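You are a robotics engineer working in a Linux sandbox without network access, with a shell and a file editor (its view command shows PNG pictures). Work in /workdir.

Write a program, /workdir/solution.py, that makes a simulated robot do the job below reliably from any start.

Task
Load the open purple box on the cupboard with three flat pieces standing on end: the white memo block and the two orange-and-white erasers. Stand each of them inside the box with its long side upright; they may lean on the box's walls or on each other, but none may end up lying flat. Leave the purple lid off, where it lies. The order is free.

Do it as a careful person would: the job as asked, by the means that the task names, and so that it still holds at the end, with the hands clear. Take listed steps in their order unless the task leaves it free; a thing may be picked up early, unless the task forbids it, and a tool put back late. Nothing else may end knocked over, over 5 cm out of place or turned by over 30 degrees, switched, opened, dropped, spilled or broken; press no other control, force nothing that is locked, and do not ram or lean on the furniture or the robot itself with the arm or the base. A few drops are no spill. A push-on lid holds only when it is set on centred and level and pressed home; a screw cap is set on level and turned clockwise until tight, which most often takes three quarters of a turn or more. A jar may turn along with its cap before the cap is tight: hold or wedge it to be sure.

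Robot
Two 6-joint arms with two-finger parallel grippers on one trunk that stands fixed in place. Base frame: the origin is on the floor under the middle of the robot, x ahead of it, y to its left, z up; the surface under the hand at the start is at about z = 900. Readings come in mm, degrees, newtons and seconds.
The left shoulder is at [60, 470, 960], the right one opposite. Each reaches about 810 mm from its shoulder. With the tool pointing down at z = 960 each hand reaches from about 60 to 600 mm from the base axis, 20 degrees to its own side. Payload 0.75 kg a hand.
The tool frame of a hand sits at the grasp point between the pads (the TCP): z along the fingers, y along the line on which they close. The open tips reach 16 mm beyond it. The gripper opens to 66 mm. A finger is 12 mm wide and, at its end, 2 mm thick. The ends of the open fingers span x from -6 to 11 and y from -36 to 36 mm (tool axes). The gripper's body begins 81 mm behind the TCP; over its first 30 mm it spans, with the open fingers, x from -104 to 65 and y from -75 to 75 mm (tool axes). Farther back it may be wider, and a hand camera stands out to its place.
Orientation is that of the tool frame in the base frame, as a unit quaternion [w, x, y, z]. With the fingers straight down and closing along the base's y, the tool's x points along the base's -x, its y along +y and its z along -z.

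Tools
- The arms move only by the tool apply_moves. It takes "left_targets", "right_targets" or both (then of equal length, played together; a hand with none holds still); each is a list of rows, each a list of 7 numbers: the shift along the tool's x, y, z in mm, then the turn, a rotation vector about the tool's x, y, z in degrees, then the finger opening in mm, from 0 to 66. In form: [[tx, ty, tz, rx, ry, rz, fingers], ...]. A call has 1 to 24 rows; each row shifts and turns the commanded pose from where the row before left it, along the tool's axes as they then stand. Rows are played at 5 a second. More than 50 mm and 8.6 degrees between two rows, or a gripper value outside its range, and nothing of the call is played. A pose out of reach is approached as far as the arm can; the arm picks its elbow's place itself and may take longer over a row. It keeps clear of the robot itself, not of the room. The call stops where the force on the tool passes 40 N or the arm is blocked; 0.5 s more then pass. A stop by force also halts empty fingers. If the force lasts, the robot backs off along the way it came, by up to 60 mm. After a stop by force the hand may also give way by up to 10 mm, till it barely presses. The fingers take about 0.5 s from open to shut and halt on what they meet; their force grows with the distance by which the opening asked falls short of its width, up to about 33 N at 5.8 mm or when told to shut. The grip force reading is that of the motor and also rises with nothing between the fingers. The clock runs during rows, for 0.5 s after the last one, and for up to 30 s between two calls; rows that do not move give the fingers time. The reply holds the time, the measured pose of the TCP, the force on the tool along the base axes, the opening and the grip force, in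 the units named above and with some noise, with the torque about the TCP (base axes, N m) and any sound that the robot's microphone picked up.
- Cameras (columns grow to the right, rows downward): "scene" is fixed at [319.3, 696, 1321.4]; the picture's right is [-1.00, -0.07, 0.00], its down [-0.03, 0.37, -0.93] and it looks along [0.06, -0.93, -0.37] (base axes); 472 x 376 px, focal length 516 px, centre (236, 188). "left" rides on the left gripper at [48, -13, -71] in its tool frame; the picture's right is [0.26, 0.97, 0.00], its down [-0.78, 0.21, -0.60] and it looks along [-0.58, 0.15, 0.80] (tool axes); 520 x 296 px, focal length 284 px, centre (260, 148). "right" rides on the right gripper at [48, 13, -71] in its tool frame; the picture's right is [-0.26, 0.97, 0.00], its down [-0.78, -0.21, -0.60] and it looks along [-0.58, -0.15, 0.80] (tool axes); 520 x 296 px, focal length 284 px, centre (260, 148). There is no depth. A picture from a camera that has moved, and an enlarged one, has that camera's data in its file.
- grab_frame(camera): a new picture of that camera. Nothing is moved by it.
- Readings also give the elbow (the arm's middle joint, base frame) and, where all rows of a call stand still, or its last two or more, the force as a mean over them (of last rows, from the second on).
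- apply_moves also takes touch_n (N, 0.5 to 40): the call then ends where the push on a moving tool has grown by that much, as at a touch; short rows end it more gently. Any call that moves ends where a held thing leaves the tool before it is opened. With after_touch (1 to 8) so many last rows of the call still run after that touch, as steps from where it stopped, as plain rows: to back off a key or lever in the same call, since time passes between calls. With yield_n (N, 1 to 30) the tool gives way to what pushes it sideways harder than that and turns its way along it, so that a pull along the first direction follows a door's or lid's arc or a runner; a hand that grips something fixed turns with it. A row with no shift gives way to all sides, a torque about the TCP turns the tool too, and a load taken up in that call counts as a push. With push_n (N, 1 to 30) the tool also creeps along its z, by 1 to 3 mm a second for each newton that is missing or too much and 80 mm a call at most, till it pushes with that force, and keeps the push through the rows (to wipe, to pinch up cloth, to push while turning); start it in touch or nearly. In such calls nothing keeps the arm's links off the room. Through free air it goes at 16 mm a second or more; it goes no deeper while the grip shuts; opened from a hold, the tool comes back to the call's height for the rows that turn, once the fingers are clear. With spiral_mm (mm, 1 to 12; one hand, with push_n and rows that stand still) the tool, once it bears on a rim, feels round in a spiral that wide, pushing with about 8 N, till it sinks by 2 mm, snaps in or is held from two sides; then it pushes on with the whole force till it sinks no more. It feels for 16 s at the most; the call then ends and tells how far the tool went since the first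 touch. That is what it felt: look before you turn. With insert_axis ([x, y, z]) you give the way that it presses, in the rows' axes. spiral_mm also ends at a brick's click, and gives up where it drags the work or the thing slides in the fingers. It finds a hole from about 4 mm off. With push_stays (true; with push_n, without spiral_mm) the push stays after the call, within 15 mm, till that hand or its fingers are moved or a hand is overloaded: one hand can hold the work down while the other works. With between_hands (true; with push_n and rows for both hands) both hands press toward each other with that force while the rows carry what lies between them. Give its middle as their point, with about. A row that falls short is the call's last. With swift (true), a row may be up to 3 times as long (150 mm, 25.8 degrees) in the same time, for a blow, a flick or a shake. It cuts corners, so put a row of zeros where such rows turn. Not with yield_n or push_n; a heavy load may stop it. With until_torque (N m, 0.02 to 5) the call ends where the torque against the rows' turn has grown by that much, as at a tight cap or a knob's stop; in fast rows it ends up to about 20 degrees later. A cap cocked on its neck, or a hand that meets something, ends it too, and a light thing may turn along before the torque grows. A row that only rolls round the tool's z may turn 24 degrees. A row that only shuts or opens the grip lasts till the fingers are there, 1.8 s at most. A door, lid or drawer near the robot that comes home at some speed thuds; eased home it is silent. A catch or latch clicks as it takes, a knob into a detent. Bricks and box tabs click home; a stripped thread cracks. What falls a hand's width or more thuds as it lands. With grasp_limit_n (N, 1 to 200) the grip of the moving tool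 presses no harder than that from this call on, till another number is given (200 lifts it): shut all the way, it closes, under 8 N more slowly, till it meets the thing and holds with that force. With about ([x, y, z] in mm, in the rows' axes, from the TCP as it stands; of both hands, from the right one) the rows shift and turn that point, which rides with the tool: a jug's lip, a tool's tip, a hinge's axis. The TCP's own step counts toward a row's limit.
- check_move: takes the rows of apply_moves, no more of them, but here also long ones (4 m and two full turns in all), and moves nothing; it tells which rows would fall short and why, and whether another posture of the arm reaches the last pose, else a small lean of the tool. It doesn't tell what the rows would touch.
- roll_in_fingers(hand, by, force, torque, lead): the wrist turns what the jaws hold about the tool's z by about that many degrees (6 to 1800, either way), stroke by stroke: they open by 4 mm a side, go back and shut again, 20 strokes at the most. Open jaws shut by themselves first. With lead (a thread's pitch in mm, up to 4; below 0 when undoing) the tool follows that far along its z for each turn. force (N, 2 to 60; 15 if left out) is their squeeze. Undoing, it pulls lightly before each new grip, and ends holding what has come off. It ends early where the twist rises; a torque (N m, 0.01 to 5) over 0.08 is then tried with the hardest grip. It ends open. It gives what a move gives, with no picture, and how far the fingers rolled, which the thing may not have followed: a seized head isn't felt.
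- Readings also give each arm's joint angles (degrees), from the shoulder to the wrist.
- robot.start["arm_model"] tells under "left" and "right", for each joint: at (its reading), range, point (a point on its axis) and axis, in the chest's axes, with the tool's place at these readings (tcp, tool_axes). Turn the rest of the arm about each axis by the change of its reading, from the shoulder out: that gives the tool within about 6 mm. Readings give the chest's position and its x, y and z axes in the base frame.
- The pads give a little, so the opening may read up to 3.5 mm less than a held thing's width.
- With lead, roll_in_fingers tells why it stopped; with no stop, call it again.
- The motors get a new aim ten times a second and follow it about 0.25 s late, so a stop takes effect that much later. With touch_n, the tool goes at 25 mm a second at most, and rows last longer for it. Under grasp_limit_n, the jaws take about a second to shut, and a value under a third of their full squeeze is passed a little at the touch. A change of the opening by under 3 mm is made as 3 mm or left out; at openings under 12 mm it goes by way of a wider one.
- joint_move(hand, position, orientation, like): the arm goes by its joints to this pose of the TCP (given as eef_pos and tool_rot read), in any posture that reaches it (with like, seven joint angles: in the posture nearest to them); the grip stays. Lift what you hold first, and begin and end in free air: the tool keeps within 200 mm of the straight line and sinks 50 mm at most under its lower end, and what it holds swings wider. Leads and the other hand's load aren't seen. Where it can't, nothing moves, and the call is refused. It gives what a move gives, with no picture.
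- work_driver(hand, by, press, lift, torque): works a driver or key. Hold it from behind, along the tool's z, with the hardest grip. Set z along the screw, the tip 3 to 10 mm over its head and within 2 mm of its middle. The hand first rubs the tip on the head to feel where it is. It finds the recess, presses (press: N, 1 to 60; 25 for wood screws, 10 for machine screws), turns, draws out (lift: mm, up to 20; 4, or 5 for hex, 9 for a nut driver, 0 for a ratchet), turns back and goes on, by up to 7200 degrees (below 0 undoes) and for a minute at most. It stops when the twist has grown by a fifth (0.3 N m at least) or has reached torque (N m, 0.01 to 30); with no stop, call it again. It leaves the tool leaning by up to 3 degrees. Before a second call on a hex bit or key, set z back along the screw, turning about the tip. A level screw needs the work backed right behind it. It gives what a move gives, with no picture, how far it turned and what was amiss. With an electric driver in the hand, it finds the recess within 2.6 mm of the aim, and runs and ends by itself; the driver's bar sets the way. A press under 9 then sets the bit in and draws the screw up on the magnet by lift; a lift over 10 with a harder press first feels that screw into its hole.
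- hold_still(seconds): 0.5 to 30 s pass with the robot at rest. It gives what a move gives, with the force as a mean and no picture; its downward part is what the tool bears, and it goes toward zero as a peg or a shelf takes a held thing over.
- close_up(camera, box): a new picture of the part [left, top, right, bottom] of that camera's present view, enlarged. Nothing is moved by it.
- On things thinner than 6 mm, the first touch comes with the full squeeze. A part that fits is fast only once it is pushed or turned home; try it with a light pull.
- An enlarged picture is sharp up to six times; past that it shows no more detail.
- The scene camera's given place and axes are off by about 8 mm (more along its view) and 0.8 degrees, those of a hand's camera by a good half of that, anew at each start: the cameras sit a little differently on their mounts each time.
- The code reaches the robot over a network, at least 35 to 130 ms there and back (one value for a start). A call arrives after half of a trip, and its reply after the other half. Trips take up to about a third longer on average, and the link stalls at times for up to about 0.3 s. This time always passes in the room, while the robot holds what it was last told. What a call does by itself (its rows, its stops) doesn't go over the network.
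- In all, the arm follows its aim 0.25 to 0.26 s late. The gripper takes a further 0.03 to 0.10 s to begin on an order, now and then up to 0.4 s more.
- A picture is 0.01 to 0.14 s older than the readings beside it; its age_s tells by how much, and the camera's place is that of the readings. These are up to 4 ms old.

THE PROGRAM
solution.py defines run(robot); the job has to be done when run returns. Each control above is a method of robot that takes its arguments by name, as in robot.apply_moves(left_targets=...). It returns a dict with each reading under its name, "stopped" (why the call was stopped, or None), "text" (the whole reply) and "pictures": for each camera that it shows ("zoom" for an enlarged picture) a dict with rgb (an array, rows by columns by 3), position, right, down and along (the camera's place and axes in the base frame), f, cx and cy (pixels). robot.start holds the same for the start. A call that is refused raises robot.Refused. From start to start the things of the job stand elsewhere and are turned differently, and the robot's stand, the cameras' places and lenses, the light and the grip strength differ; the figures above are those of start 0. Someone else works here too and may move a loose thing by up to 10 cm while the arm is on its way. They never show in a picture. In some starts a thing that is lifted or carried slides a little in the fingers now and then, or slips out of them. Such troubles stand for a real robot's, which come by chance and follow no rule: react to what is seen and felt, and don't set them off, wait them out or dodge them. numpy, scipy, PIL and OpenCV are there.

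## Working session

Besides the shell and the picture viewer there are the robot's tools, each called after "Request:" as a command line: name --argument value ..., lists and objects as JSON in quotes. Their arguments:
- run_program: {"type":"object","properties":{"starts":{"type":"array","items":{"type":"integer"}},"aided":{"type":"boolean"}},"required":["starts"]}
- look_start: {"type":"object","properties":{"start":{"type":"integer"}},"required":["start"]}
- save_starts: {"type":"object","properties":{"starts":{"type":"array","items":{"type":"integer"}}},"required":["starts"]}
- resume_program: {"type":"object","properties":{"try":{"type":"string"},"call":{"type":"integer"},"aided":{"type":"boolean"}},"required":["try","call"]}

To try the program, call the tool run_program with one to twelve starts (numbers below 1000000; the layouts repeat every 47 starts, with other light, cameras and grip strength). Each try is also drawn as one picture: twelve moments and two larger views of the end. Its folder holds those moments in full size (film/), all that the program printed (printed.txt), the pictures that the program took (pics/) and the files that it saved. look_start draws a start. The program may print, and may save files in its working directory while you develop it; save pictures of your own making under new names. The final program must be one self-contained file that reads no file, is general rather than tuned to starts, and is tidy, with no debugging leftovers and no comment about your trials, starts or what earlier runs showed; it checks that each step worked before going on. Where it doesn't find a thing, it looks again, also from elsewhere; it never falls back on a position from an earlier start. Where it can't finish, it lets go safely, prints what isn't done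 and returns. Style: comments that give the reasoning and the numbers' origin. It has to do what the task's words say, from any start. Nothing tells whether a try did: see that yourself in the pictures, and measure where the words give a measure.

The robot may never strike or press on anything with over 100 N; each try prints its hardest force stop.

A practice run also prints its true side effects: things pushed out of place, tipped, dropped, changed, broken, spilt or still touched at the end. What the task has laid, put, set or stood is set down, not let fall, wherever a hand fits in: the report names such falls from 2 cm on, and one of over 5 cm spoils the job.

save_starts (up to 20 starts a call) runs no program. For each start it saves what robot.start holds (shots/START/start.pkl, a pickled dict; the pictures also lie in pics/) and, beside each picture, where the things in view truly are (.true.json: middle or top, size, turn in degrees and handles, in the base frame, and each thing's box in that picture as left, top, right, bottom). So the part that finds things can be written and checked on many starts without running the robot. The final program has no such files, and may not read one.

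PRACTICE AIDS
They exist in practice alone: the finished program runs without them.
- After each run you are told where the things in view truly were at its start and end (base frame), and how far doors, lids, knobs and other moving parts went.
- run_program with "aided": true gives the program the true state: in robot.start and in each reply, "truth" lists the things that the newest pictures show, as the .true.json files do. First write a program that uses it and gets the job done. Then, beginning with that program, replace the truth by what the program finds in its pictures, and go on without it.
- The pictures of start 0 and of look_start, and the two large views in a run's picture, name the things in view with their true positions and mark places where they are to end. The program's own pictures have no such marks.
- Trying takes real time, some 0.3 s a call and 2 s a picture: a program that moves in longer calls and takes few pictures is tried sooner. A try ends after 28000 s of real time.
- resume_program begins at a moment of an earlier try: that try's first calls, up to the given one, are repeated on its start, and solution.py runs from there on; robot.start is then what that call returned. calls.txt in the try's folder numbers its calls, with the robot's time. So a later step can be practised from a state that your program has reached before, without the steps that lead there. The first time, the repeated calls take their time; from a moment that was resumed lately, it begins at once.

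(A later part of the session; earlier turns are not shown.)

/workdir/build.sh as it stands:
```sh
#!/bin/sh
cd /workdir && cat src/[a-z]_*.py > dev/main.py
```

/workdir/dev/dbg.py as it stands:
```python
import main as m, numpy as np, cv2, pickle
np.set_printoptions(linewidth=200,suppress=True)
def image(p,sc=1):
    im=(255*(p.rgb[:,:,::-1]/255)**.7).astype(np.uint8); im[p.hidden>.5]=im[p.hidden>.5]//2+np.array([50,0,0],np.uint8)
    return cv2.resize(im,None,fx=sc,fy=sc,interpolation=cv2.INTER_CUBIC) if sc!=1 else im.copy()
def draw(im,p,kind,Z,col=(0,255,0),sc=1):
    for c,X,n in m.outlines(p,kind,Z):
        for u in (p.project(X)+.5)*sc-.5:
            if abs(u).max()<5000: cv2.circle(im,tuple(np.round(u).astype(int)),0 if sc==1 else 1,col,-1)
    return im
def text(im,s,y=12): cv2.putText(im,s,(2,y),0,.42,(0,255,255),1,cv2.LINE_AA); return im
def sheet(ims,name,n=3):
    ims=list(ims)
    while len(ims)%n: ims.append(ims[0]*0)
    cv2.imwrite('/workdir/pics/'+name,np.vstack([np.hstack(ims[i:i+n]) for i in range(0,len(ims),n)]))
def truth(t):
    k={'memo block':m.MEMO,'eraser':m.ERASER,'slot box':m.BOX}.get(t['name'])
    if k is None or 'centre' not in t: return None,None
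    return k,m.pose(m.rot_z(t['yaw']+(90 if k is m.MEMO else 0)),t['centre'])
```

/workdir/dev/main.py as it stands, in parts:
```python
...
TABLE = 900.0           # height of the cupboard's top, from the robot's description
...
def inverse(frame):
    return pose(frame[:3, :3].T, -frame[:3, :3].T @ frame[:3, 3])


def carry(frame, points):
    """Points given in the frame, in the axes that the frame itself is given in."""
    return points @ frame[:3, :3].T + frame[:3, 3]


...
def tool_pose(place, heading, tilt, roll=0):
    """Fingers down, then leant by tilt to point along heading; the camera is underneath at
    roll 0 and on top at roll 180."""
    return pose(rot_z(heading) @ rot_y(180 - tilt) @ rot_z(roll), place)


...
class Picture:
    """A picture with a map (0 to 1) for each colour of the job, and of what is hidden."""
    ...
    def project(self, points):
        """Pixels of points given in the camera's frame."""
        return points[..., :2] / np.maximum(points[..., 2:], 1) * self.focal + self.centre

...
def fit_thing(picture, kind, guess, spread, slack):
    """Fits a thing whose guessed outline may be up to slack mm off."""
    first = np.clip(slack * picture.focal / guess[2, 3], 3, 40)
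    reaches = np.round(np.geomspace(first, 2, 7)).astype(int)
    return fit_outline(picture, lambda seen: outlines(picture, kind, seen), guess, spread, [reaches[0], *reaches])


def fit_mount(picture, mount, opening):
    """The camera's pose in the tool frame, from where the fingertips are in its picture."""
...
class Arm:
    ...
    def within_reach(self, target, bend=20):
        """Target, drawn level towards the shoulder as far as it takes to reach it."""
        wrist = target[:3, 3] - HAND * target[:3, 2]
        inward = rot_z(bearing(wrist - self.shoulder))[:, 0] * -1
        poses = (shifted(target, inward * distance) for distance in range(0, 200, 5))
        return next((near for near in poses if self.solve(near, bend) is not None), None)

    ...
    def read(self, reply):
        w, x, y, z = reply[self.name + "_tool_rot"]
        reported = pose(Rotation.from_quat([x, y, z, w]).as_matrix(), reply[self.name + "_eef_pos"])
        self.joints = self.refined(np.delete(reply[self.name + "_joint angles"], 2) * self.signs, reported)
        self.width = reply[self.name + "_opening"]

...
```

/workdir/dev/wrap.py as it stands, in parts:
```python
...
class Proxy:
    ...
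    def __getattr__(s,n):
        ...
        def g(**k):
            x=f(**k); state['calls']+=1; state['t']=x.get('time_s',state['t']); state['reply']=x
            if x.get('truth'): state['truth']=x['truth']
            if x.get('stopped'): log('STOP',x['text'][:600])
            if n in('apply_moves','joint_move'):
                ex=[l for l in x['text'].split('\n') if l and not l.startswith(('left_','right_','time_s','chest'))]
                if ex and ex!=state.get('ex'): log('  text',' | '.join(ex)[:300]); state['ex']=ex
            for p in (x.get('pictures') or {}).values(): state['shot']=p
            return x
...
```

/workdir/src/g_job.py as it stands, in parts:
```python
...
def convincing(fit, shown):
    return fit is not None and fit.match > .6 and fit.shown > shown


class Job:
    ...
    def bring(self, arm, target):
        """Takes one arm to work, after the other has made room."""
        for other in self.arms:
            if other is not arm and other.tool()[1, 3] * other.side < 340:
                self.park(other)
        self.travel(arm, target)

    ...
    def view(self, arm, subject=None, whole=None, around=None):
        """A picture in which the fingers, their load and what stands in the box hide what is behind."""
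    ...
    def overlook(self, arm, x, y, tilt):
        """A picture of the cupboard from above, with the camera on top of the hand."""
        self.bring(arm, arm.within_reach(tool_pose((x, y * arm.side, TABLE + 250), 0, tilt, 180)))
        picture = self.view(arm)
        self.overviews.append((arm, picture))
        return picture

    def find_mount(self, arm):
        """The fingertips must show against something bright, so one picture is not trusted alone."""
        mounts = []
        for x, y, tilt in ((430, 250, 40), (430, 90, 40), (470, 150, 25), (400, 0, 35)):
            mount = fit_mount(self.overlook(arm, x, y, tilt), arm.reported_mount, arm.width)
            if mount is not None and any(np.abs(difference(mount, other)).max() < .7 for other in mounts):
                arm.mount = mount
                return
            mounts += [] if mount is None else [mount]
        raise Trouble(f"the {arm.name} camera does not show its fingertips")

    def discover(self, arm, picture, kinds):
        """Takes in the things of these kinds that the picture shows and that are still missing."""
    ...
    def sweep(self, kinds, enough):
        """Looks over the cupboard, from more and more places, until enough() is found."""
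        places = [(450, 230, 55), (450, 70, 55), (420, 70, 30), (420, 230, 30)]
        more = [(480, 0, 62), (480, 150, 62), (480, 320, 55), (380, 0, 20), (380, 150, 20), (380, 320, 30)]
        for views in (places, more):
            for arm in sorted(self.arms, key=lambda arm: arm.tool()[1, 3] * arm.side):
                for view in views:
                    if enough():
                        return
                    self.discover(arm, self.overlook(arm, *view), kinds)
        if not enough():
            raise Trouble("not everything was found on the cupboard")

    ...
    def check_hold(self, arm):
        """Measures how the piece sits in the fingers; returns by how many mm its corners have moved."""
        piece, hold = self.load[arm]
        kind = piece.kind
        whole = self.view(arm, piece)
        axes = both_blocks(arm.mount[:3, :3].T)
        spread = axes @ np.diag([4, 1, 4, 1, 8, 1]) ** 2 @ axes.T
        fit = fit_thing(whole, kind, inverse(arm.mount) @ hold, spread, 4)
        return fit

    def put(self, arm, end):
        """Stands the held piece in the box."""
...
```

Request:
run_program --starts '[7]' --aided true

```text
start 7: the program ran to its end; ended at 18 s after 18 calls; force stops 0; side effects: none; picture: runs/006_start7/film.png
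truly, at the start (base frame, mm): memo block middle [433.0, 196.0, 907.0], turned 160.0 degrees; eraser middle [329.0, 132.0, 906.0], turned 19.0 degrees; eraser middle [362.0, 8.0, 906.0], turned -106.0 degrees; notebook middle [580.0, 430.0, 906.0], turned 90.0 degrees; slot box middle [544.0, 50.0, 929.0], turned -63.0 degrees; book middle [543.0, 576.0, 1017.0], turned -90.0 degrees; slotted lid middle [580.0, -140.0, 904.0], turned 0.0 degrees; book middle [543.0, 613.0, 1017.0], turned -90.0 degrees
truly, at the end (base frame, mm): memo block middle [433.0, 196.0, 907.0], turned 160.0 degrees; eraser middle [329.0, 132.0, 906.0], turned 19.0 degrees; eraser middle [362.0, 8.0, 906.0], turned -106.0 degrees; slot box middle [544.0, 50.0, 929.0], turned -63.0 degrees; slotted lid middle [580.0, -140.0, 904.0], turned 0.0 degrees
Traceback (most recent call last):
  File "/workdir/dev/wrap.py", line 28, in g
    try: r=f(*a,**k)
           ~^^^^^^^^
  File "/workdir/dev/main.py", line 1025, in find_mount
    raise Trouble(f"the {arm.name} camera does not show its fingertips")
main.Trouble: the left camera does not show its fingertips
done t 18.0 calls 18
```

```bash
cd /workdir && wc -l src/* && cat runs/006_start7/log.txt | cut -c1-220; cat > dev/show.py <<'E'
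"show.py run out ids... : pictures with their fits"
from dbg import *
import sys
KINDS={k.name:k for k in(m.BOX,m.MEMO,m.ERASER)}
def load(run): return pickle.load(open(f'/workdir/runs/{run}/log.pkl','rb'))
def pic(d):
    p=m.Picture(d['shot'],d['cast']); p.hidden=d['hidden'].astype(np.float32); p.camera=d['camera']; p.joints=d['joints']; return p
if __name__=='__main__':
    L=load(sys.argv[1]); ids=[]; ims=[]
    for a in sys.argv[2:]:
        x=a.split('-'); ids+=list(range(int(x[0]),int(x[-1])+1))
    for i in ids:
        if i>=len(L['pics']): continue
        p=pic(L['pics'][i]); im=image(p); s='#%d c%d'%(i,L['pics'][i]['call'])
        for f in [f for f in L['fits'] if f['id']==i][-3:]:
            k=KINDS[f['kind']]; draw(im,p,k,f['guess'],(0,0,255))
            if f['fit']: draw(im,p,k,f['fit'][0]); s+=' %.2f/%.2f'%f['fit'][2:4]
        ims.append(text(im,s))
    sheet(ims,'m1.png')
E
cd dev; python3 show.py 006_start7 0-5
```

```text
   99 src/a_head.py
   57 src/b_shapes.py
  265 src/c_vision.py
  203 src/d_arm.py
   83 src/e_world.py
  174 src/f_plan.py
  300 src/g_job.py
 1181 total
[1 2]   text left joints allow a turn about the tool's z of: [210.0, -130.0]
[1 2]   move left [ 290.   273.8 1170. ] err [-1.9  1.1  5.7 -0.8 -0.8  0.1] q [-40.  -8.  76.  -0. 111. -41.] F [2.0, -0.6, -7.1]
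[2 3]   text right joints allow a turn about the tool's z of: [110.0, -230.0]
[2 3]   move right [ 269.7  -94.5 1170. ] err [-0.8 -2.9  7.2  1.2 -0.7 -0.1] q [ 61.  24.  32.   0. 123.  61.] F [-11.2, -21.2, -19.7]
[4 5]   text left joints allow a turn about the tool's z of: [170.0, -170.0]
[4 5]   swing left [ 272.6  379.7 1147.2] q [-23. -22.  95.   0. 107.  -3.] dq [-0.1  0.4  0.2  0.3 -0.5  0.3]
[6 8]   text right joints allow a turn about the tool's z of: [170.0, -170.0]
[6 8]   swing right [ 270.4 -380.1 1150.7] q [ 23. -22.  95.  -0. 107.   3.] dq [ 0.2  0.  -0.2 -0.3  0.   0.2]
[8 11]   text left joints allow a turn about the tool's z of: [40.0, -310.0]
[8 11]   swing left [ 430.   249.8 1147.4] q [-42.  -6.  89.  28.  68. 134.] dq [ 0.   0.1  0.3 -0.1 -0.1  0.4]
[11 14]   text left joints allow a turn about the tool's z of: [50.0, -300.0]
[11 14]   swing left [ 429.1   91.2 1146.7] q [-58.  21.  54.  33.  83. 125.] dq [-0.  -0.2  0.8  0.  -0.   0. ]
[14 16]   text left joints allow a turn about the tool's z of: [30.0, -310.0]
[14 16]   swing left [ 469.8  149.8 1148.3] q [-45.  26.  39.  17.  97. 141.] dq [-0.   0.1  0.1 -0.1  0.1  0.6]
[17 18]   text left joints allow a turn about the tool's z of: [50.0, -300.0]
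[17 18]   swing left [ 380.3   40.4 1148. ] q [-64.  31.  35.  31.  97. 125.] dq [ 0.   0.3 -0.3 -0.2  0.4  0.5]
[18 18] TROUBLE in find_mount the left camera does not show its fingertips
[18 18] Traceback (most recent call last):
  File "/workdir/dev/wrap.py", line 59, in run
    try: (fn or m.run)(Proxy(robot))
         ~~~~~~~~~~~~~^^^^^^^^^^^^^^
  File "/workdir/dev/main.py", line 1181, in run
    Job(robot).do()
    ~~~~~~~~~~~~~^^
  File "/workdir/dev/main.py", line 1164, in do
    self.find_mount(arm)
    ~~~~~~~~~~~~~~~^^^^^
  File "/workdir/dev/wrap.py", line 28, in g
    try: r=f(*a,**k)
           ~^^^^^^^^
  File "/workdir/dev/main.py", line 1025, in find_mount
    raise Trouble(f"the {arm.name} camera does not show its fingertips")
main.Trouble: the left camera does not show its fingertips
```

View /workdir/pics/m1.png

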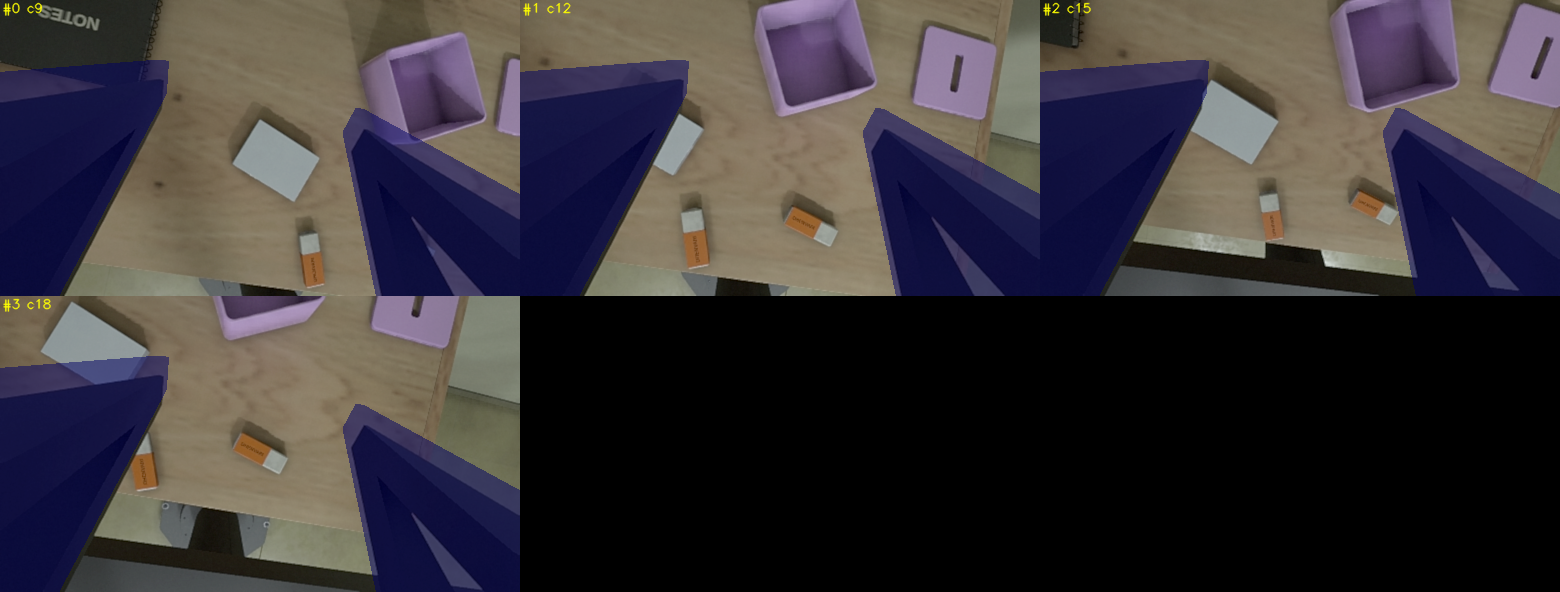

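```bash
cd /workdir && python3 - <<'E'
s=open('src/g_job.py').read()
s=s.replace('''        """A picture of the cupboard from above, with the camera on top of the hand."""
        self.bring(arm, arm.within_reach(tool_pose((x, y * arm.side, TABLE + 250), 0, tilt, 180)))
        picture = self.view(arm)
        self.overviews.append((arm, picture))
        return picture
''','''        """High over the cupboard, with the camera on top of the hand and looking down."""
        self.bring(arm, arm.within_reach(tool_pose((x, y * arm.side, TABLE + 250), 0, tilt, 180)))
''')
s=s.replace('''        for x, y, tilt in ((430, 250, 40), (430, 90, 40), (470, 150, 25), (400, 0, 35)):
            mount = fit_mount(self.overlook(arm, x, y, tilt), arm.reported_mount, arm.width)
''','''        for view in ((400, 90, 35), (400, 10, 30), (450, 150, 25), (360, 50, 35), (480, 60, 30)):
            self.overlook(arm, *view)
            mount = fit_mount(arm.picture(), arm.reported_mount, arm.width)
''')
s=s.replace('''                    self.discover(arm, self.overlook(arm, *view), kinds)
''','''                    self.overlook(arm, *view)
                    self.discover(arm, self.view(arm), kinds)
''')
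open('src/g_job.py','w').write(s)
s=open('dev/wrap.py').read()
s=s.replace("if l and not l.startswith(","if l and 'joints allow' not in l and not l.startswith(")
open('dev/wrap.py','w').write(s)
E
./build.sh
```

```text
(no output)
```

Request:
run_program --starts '[7]' --aided true

```text
start 7: the program ran to its end; ended at 159 s after 143 calls; force stops 0; side effects: none; picture: runs/007_start7/film.png
truly, at the start (base frame, mm): memo block middle [433.0, 196.0, 907.0], turned 160.0 degrees; eraser middle [329.0, 132.0, 906.0], turned 19.0 degrees; eraser middle [362.0, 8.0, 906.0], turned -106.0 degrees; notebook middle [580.0, 430.0, 906.0], turned 90.0 degrees; slot box middle [544.0, 50.0, 929.0], turned -63.0 degrees; book middle [543.0, 576.0, 1017.0], turned -90.0 degrees; slotted lid middle [580.0, -140.0, 904.0], turned 0.0 degrees; book middle [543.0, 613.0, 1017.0], turned -90.0 degrees
truly, at the end (base frame, mm): memo block middle [433.0, 196.0, 907.0], turned 160.0 degrees; eraser middle [329.0, 132.0, 906.0], turned 19.0 degrees; eraser middle [362.0, 8.0, 906.0], turned -106.0 degrees; slot box middle [544.0, 50.0, 929.0], turned -63.0 degrees; slotted lid middle [580.0, -140.0, 904.0], turned 0.0 degrees; notebook middle [580.0, 430.0, 906.0], turned 90.0 degrees
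Traceback (most recent call last):
  File "/workdir/dev/wrap.py", line 28, in g
    try: r=f(*a,**k)
           ~^^^^^^^^
  File "/workdir/dev/main.py", line 1075, in pick
    raise Trouble(f"the {kind.name} is not where it was")
main.Trouble: the eraser is not where it was
done t 159.0 calls 143
```

```bash
cd /workdir && grep -v swing runs/007_start7/log.txt | cut -c1-200 | head -60; cd dev; python3 - <<'E'
import pickle
print(len(pickle.load(open('../runs/007_start7/log.pkl','rb'))['pics']))
E
```

```text
[1 2]   move left [ 290.   273.8 1170. ] err [-1.9  1.1  5.7 -0.8 -0.8  0.1] q [-40.  -8.  76.  -0. 111. -41.] F [2.0, -0.6, -7.1]
[2 3]   move right [ 269.7  -94.5 1170. ] err [-0.9 -3.1  7.5  1.2 -0.7 -0.1] q [ 61.  24.  32.   0. 123.  61.] F [-11.2, -21.0, -19.4]
[12 13] mount left [ 1.9 -1.2  7.2  0.2  0.3 -0.2]
[20 22] mount right [-1.3 -2.4 -5.1 -0.1  0.2  0.2]
[27 28]  seen#6 right box 0.98/0.77 spot 0 dc 0.6 [546.9  42.9 929.2] yaw 115.9 tilt 0.1 d [ -7.1 -13.1  -0. ]
[31 33]  seen#8 right box 0.89/0.83 spot 0 dc 3.8 [543.6  54.  929.5] yaw 118.4 tilt 0.5 d [-3.3 11.1  0.3]
[35 38]  seen#10 right box 0.98/0.92 spot 0 dc 2.4 [543.5  55.1 929.5] yaw 117.9 tilt 0.3 d [-0.1  1.  -0.1]
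[36 40]   move right [ 500.2   18.1 1060. ] err [-0.7 -0.2 -1.1 -0.1  0.1 -0.2] q [  56.   33.   57.  -39.   48. -128.] F [0.3, -1.2, -8.3]
[39 46]   move right [ 526.1  -16.3 1026.1] err [ 0.8 -0.  -6.8 -0.5  0.4 -0.1] q [ 38.  29.  78.  64.  26. 109.] F [4.0, 0.5, 5.8]
[41 46]  seen#12 right box 0.88/0.88 spot 0 dc 2.7 [543.3  54.  929.1] yaw 117.9 tilt 0.5 d [-0.2 -1.1 -0.4]
[45 49]  seen#14 right box 1.00/1.00 spot 0 dc 3.9 [541.9  54.7 929.2] yaw 118.2 tilt 0.3 d [-1.4  0.7  0.1]
[49 52]  seen#16 right box 0.97/1.00 spot 0 dc 3.6 [541.6  53.5 929.6] yaw 118.3 tilt 0.3 d [-0.3 -1.1  0.4]
[49 52] calibrated right [ 0.1 -0.2  0.3  1.1 -0.8 -3.   0.  -0.  -0.4 -0.   0.2  0.7  0.2  0.1 -0. ]
[55 58]  seen#18 left box 0.94/0.94 spot 0 dc 0.6 [544.9  50.9 929.2] yaw 118.1 tilt 0.1 d [ 3.3 -2.6 -0.4]
[59 63]  seen#20 left box 0.95/1.00 spot 0 dc 0.4 [546.   50.  929.3] yaw 118.0 tilt 0.0 d [ 1.1 -0.9  0. ]
[63 68]  seen#22 left box 0.95/0.94 spot 0 dc 0.9 [546.3  49.9 929.5] yaw 117.7 tilt 0.1 d [ 0.3 -0.1  0.2]
[67 72]  seen#24 left box 0.83/1.00 spot 0 dc 2.6 [545.8  51.3 929.2] yaw 117.7 tilt 0.4 d [-0.5  1.4 -0.3]
[71 75]  seen#26 left box 0.97/1.00 spot 0 dc 0.7 [545.6  51.4 929.4] yaw 117.9 tilt 0.1 d [-0.2  0.1  0.2]
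[75 78]  seen#28 left box 0.81/1.00 spot 1 dc 32.2 [545.6  51.9 930.9] yaw 118.3 tilt 2.8 d [-0.   0.5  1.5]
[75 78] calibrated left [ 0.9  0.  -0.2 -1.6  0.5  0.9  0.1 -0.3 -0.1 -1.5 -0.3 -0.3 -0.1  0.1  0. ]
[79 84]  seen#30 left memo block 1.00/1.00 spot 2 dc 1.4 [434.8 196.5 907.5] yaw 70.0 tilt 0.3 d [-2.1 -0.5  0.4]
[86 90]  seen#33 left eraser 0.73/1.00 spot 3 dc 10.2 [366.4   8.4 905.7] yaw -106.5 tilt 1.3 d [ 0.6  1.8 -0.1]
[136 148]  seen#49 left eraser 0.91/1.00 spot 4 dc 5.7 [332.2 131.5 905.9] yaw 19.4 tilt 0.9 d [ 0.9 -0.8  0.1]
[136 148] choose 2.8s
[136 148] PICK eraser left 1 35 cost 0.0
[139 156]   grip left 38.0 38.1 0.1
[141 156]  seen#51 left eraser 0.88/1.00 spot 3 dc 16.7 [364.6   4.9 904.6] yaw -106.3 tilt 0.8 d [-1.8 -3.4 -1.1]
[142 159]   move left [373.5  35.3 935.8] err [ 0.6  0.1  0.2  0.1 -0.4 -0.3] q [-44.  27.  83. -36.  58.  80.] F [3.3, -0.7, 5.7]
[142 159]   settle left 0.6 [ 0.6  0.1  0.2  0.1 -0.4 -0.3]
[143 159]  LOOK FAILED #52 eraser
[143 159] TROUBLE in pick the eraser is not where it was
[143 159] Traceback (most recent call last):
  File "/workdir/dev/wrap.py", line 59, in run
    try: (fn or m.run)(Proxy(robot))
         ~~~~~~~~~~~~~^^^^^^^^^^^^^^
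  File "/workdir/dev/main.py", line 1180, in run
    Job(robot).do()
    ~~~~~~~~~~~~~^^
  File "/workdir/dev/main.py", line 1173, in do
    self.pick(piece, plan)
    ~~~~~~~~~^^^^^^^^^^^^^
  File "/workdir/dev/wrap.py", line 28, in g
    try: r=f(*a,**k)
           ~^^^^^^^^
  File "/workdir/dev/main.py", line 1075, in pick
    raise Trouble(f"the {kind.name} is not where it was")
main.Trouble: the eraser is not where it was

53
```

```bash
cd /workdir/dev; python3 show.py 007_start7 27 28 12 29 31-37 48-52
```

```text
(no output)
```

View /workdir/pics/m1.png

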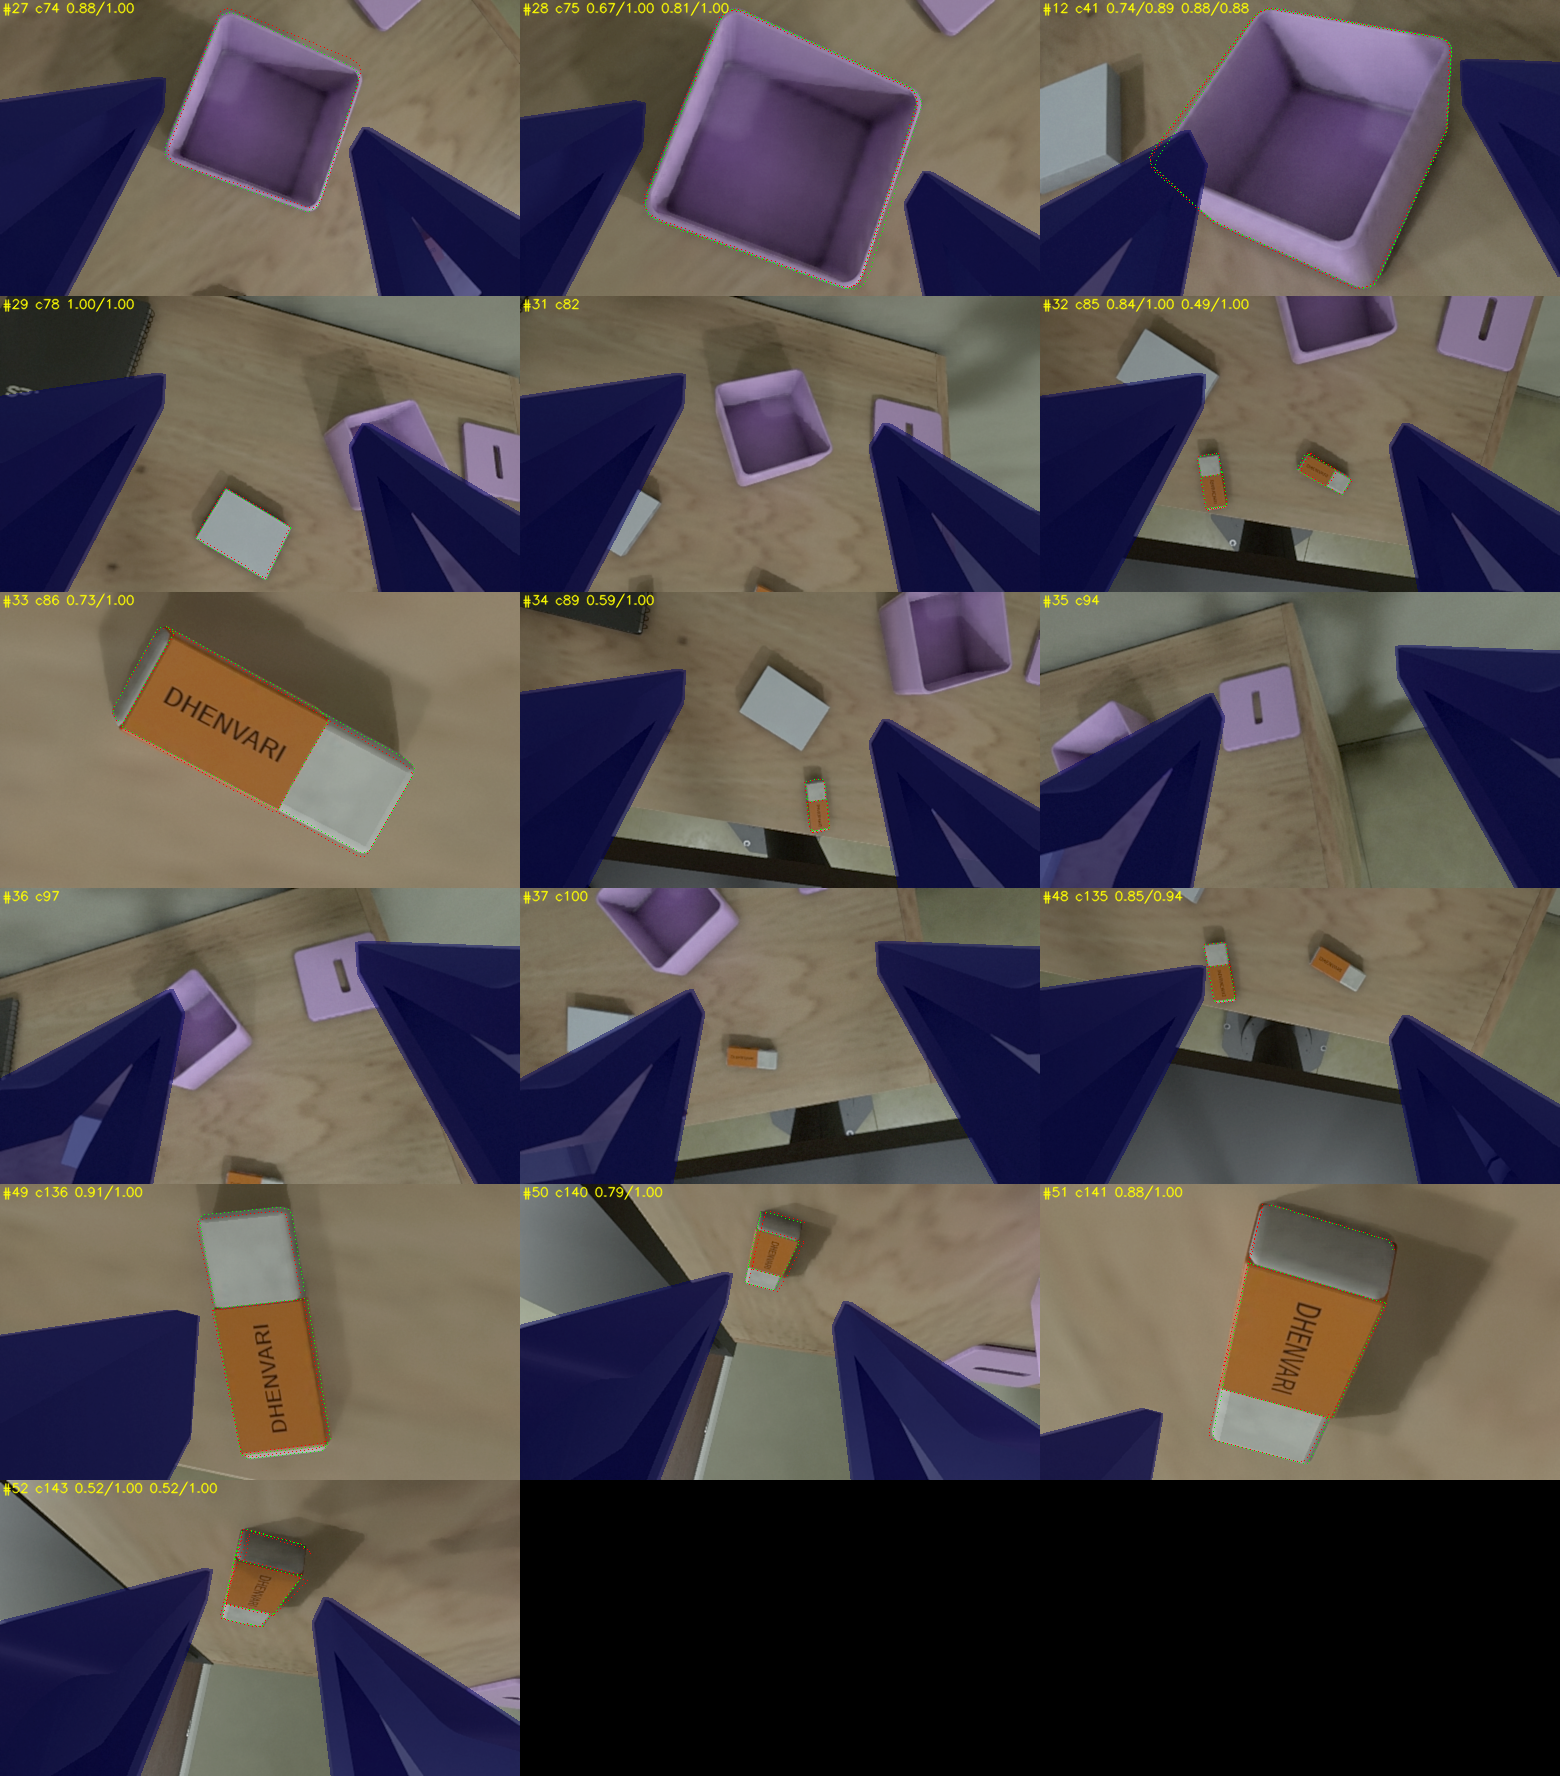

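```bash
cd /workdir && sed -i 's/fit.match > .6 and/fit.match > (.4 if shown < .5 else .48) and/' src/g_job.py && python3 - <<'E'
s=open('src/g_job.py').read()
s=s.replace('''inverse(arm.mount) @ hold, spread, 4)
        return fit''','''inverse(arm.mount) @ hold, spread, 4)
        close = self.view(arm, piece, whole, whole.project(carry(inverse(arm.mount) @ hold, kind.hull)))
        fit = fit and fit_thing(close, kind, fit.seen, spread, 2)
        return fit''')
open('src/g_job.py','w').write(s)
E
./build.sh
```

```text
(no output)
```

Request:
run_program --starts '[7]' --aided true

```text
start 7: the program ran to its end; ended at 56 s after 54 calls; force stops 0; side effects: none; picture: runs/008_start7/film.png
truly, at the start (base frame, mm): memo block middle [433.0, 196.0, 907.0], turned 160.0 degrees; eraser middle [329.0, 132.0, 906.0], turned 19.0 degrees; eraser middle [362.0, 8.0, 906.0], turned -106.0 degrees; notebook middle [580.0, 430.0, 906.0], turned 90.0 degrees; slot box middle [544.0, 50.0, 929.0], turned -63.0 degrees; book middle [543.0, 576.0, 1017.0], turned -90.0 degrees; slotted lid middle [580.0, -140.0, 904.0], turned 0.0 degrees; book middle [543.0, 613.0, 1017.0], turned -90.0 degrees
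truly, at the end (base frame, mm): memo block middle [433.0, 196.0, 907.0], turned 160.0 degrees; eraser middle [329.0, 132.0, 906.0], turned 19.0 degrees; eraser middle [362.0, 8.0, 906.0], turned -106.0 degrees; slot box middle [544.0, 50.0, 929.0], turned -63.0 degrees; slotted lid middle [580.0, -140.0, 904.0], turned 0.0 degrees
Traceback (most recent call last):
  File "/workdir/dev/wrap.py", line 28, in g
    try: r=f(*a,**k)
           ~^^^^^^^^
  File "/workdir/dev/main.py", line 1062, in calibrate
    raise Trouble(f"the {arm.name} camera does not make out the box")
main.Trouble: the left camera does not make out the box
done t 56.1 calls 54
```

```bash
cd /workdir && grep -v swing runs/008_start7/log.txt | sed -n '/PICK/,$p' | cut -c1-250 | head -120
```

```text
(no output)
```

```bash
cd /workdir && cat runs/008_start7/log.txt | cut -c1-200 | head -40; cd dev; python3 show.py 008_start7 4-15
```

```text
[1 2]   move left [ 290.   273.8 1170. ] err [-1.9  0.8  5.4 -0.7 -0.9  0. ] q [-41.  -8.  76.  -0. 111. -41.] F [2.0, -0.7, -7.0]
[2 3]   move right [ 269.7  -94.5 1170. ] err [-0.9 -3.   7.2  1.2 -0.6 -0.1] q [ 61.  24.  32.   0. 123.  61.] F [-10.8, -20.6, -19.2]
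[4 5]   swing left [ 273.   379.7 1148. ] q [-23. -22.  95.   0. 107.  -3.] dq [-0.   0.6 -0.1  0.3 -0.2  0.3]
[6 8]   swing right [ 270.2 -380.4 1150.4] q [ 23. -22.  95.  -0. 107.   3.] dq [ 0.1 -0.1  0.  -0.3 -0.1  0. ]
[8 11]   swing left [ 400.4   90.1 1148.3] q [-59.  19.  53.  29.  88. 125.] dq [ 0.1 -0.   0.3 -0.3 -0.2  0.3]
[11 13]   swing left [ 376.3   54.5 1147.3] q [-62.  29.  35.  27. 100. 126.] dq [ 0.   0.   0.4 -0.2  0.1  0.4]
[12 13] mount left [ 1.9 -1.3  7.3  0.1  0.3 -0.2]
[14 17]   swing left [ 271.7  378.4 1147.6] q [-23. -22.  95.  -0. 107.  -3.] dq [-0.1  0.6  0.  -0.1 -0.1  0. ]
[16 20]   swing right [ 401.   -87.5 1147.4] q [  59.   20.   53.  -29.   88. -125.] dq [ 0.   0.5 -0.3  0.1 -0.2  0. ]
[19 22]   swing right [ 375.7  -52.8 1146.6] q [  63.   30.   34.  -26.  101. -126.] dq [ 0.1  0.7 -0.7  0.3  0.7  0.1]
[20 22] mount right [-1.4 -2.4 -5.1 -0.1  0.2  0.2]
[22 25]   swing right [ 450.4 -229.7 1149.1] q [  47.   -6.   96.  -46.   56. -118.] dq [-0.2  0.1 -0.   0.4 -0.2  0.1]
[24 25]  seen#5 right box 0.57/0.94 spot 0 dc 70.1 [ 634.8 -145.3  927.2] yaw -178.9 tilt 3.7 d [64.8 -1.3 -2.1]
[26 30]   swing right [ 622.9 -189.6 1038.2] q [ 19.  30.  72.  40.  42. 136.] dq [-0.1  0.5 -0.4  0.6 -0.5 -0.5]
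[28 30]  seen#7 right box 0.64/0.77 spot 1 dc 16.2 [ 569.4 -139.9  929.2] yaw -177.6 tilt 0.5 d [-65.5   5.4   2.1]
[30 35]   swing right [ 518.7 -163.1 1034.6] q [  44.   17.   99.  -52.   30. -109.] dq [ 0.1  0.3 -0.1  0.3 -0.1 -0.3]
[32 35]  seen#9 right box 0.50/0.59 spot 2 dc 97.4 [ 595.7 -143.2  943.5] yaw 176.1 tilt 4.4 d [26.3 -3.3 14.3]
[34 38]   swing right [ 578.5 -157.5 1059.3] q [  40.   43.   41.  -26.   78. -129.] dq [-0.   0.5 -0.4  0.   0.5  0. ]
[36 38]  seen#11 right box 1.00/0.94 spot 3 dc -2.2 [ 567.4 -147.1  928.8] yaw 177.4 tilt 0.5 d [-28.3  -3.9 -14.7]
[38 44]   swing right [ 583.5 -164.4 1040.1] q [ 21.  44.  42.  29.  75. 125.] dq [-0.1  0.8 -0.1  0.1 -0.1  0.4]
[40 44]  seen#13 right box 1.00/0.87 spot 4 dc -0.3 [ 561.4 -141.   929. ] yaw -177.6 tilt 0.3 d [-5.9  6.1  0.2]
[42 47]   swing right [ 494.7 -163.6 1027.9] q [35. 40. 46. -2. 91.  4.] dq [ 0.   0.   0.2 -0.1  0.4 -0. ]
[44 47]  seen#15 right box 0.58/0.87 spot 5 dc 2.0 [ 564.2 -146.2  928.8] yaw 179.8 tilt 0.3 d [ 2.8 -5.3 -0.2]
[46 50]   swing right [ 527.6 -225.  1033.4] q [ 25.  36.  52.   6.  86. -50.] dq [-0.1 -0.1  0.4 -0.  -0.4  0.2]
[48 50]  seen#17 right box 0.54/0.95 spot 6 dc 49.8 [ 565.8 -127.5  922.9] yaw -178.6 tilt 0.4 d [ 1.6 18.7 -5.9]
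[48 50] calibrated right [-0.  -3.9 -0.8  1.5  4.4 -2.9  0.  -0.  10.7 -1.2  0.  -1.4  0.1 -0.5 -0. ]
[50 53]   swing right [ 268.5 -381.8 1150. ] q [ 23. -19.  98.  -2. 102.   6.] dq [-0.1 -0.1  0.1 -0.2  0.5  0.1]
[52 56]   swing left [ 500.2  -61.2 1031.1] q [-56.  36.  65.  51.  25. 123.] dq [ 0.1  0.1  0.3  0.4 -0.1 -0.1]
[54 56]  seen#19 left box 0.79/1.00 spot 7 dc 64.5 [ 606.9 -159.7  928.2] yaw -177.3 tilt 2.6 d [ 41.1 -32.1   5.4]
[54 56] TROUBLE in calibrate the left camera does not make out the box
[54 56] Traceback (most recent call last):
  File "/workdir/dev/wrap.py", line 59, in run
    try: (fn or m.run)(Proxy(robot))
         ~~~~~~~~~~~~~^^^^^^^^^^^^^^
  File "/workdir/dev/main.py", line 1182, in run
    Job(robot).do()
    ~~~~~~~~~~~~~^^
  File "/workdir/dev/main.py", line 1168, in do
    self.calibrate(arm)
    ~~~~~~~~~~~~~~^^^^^
```

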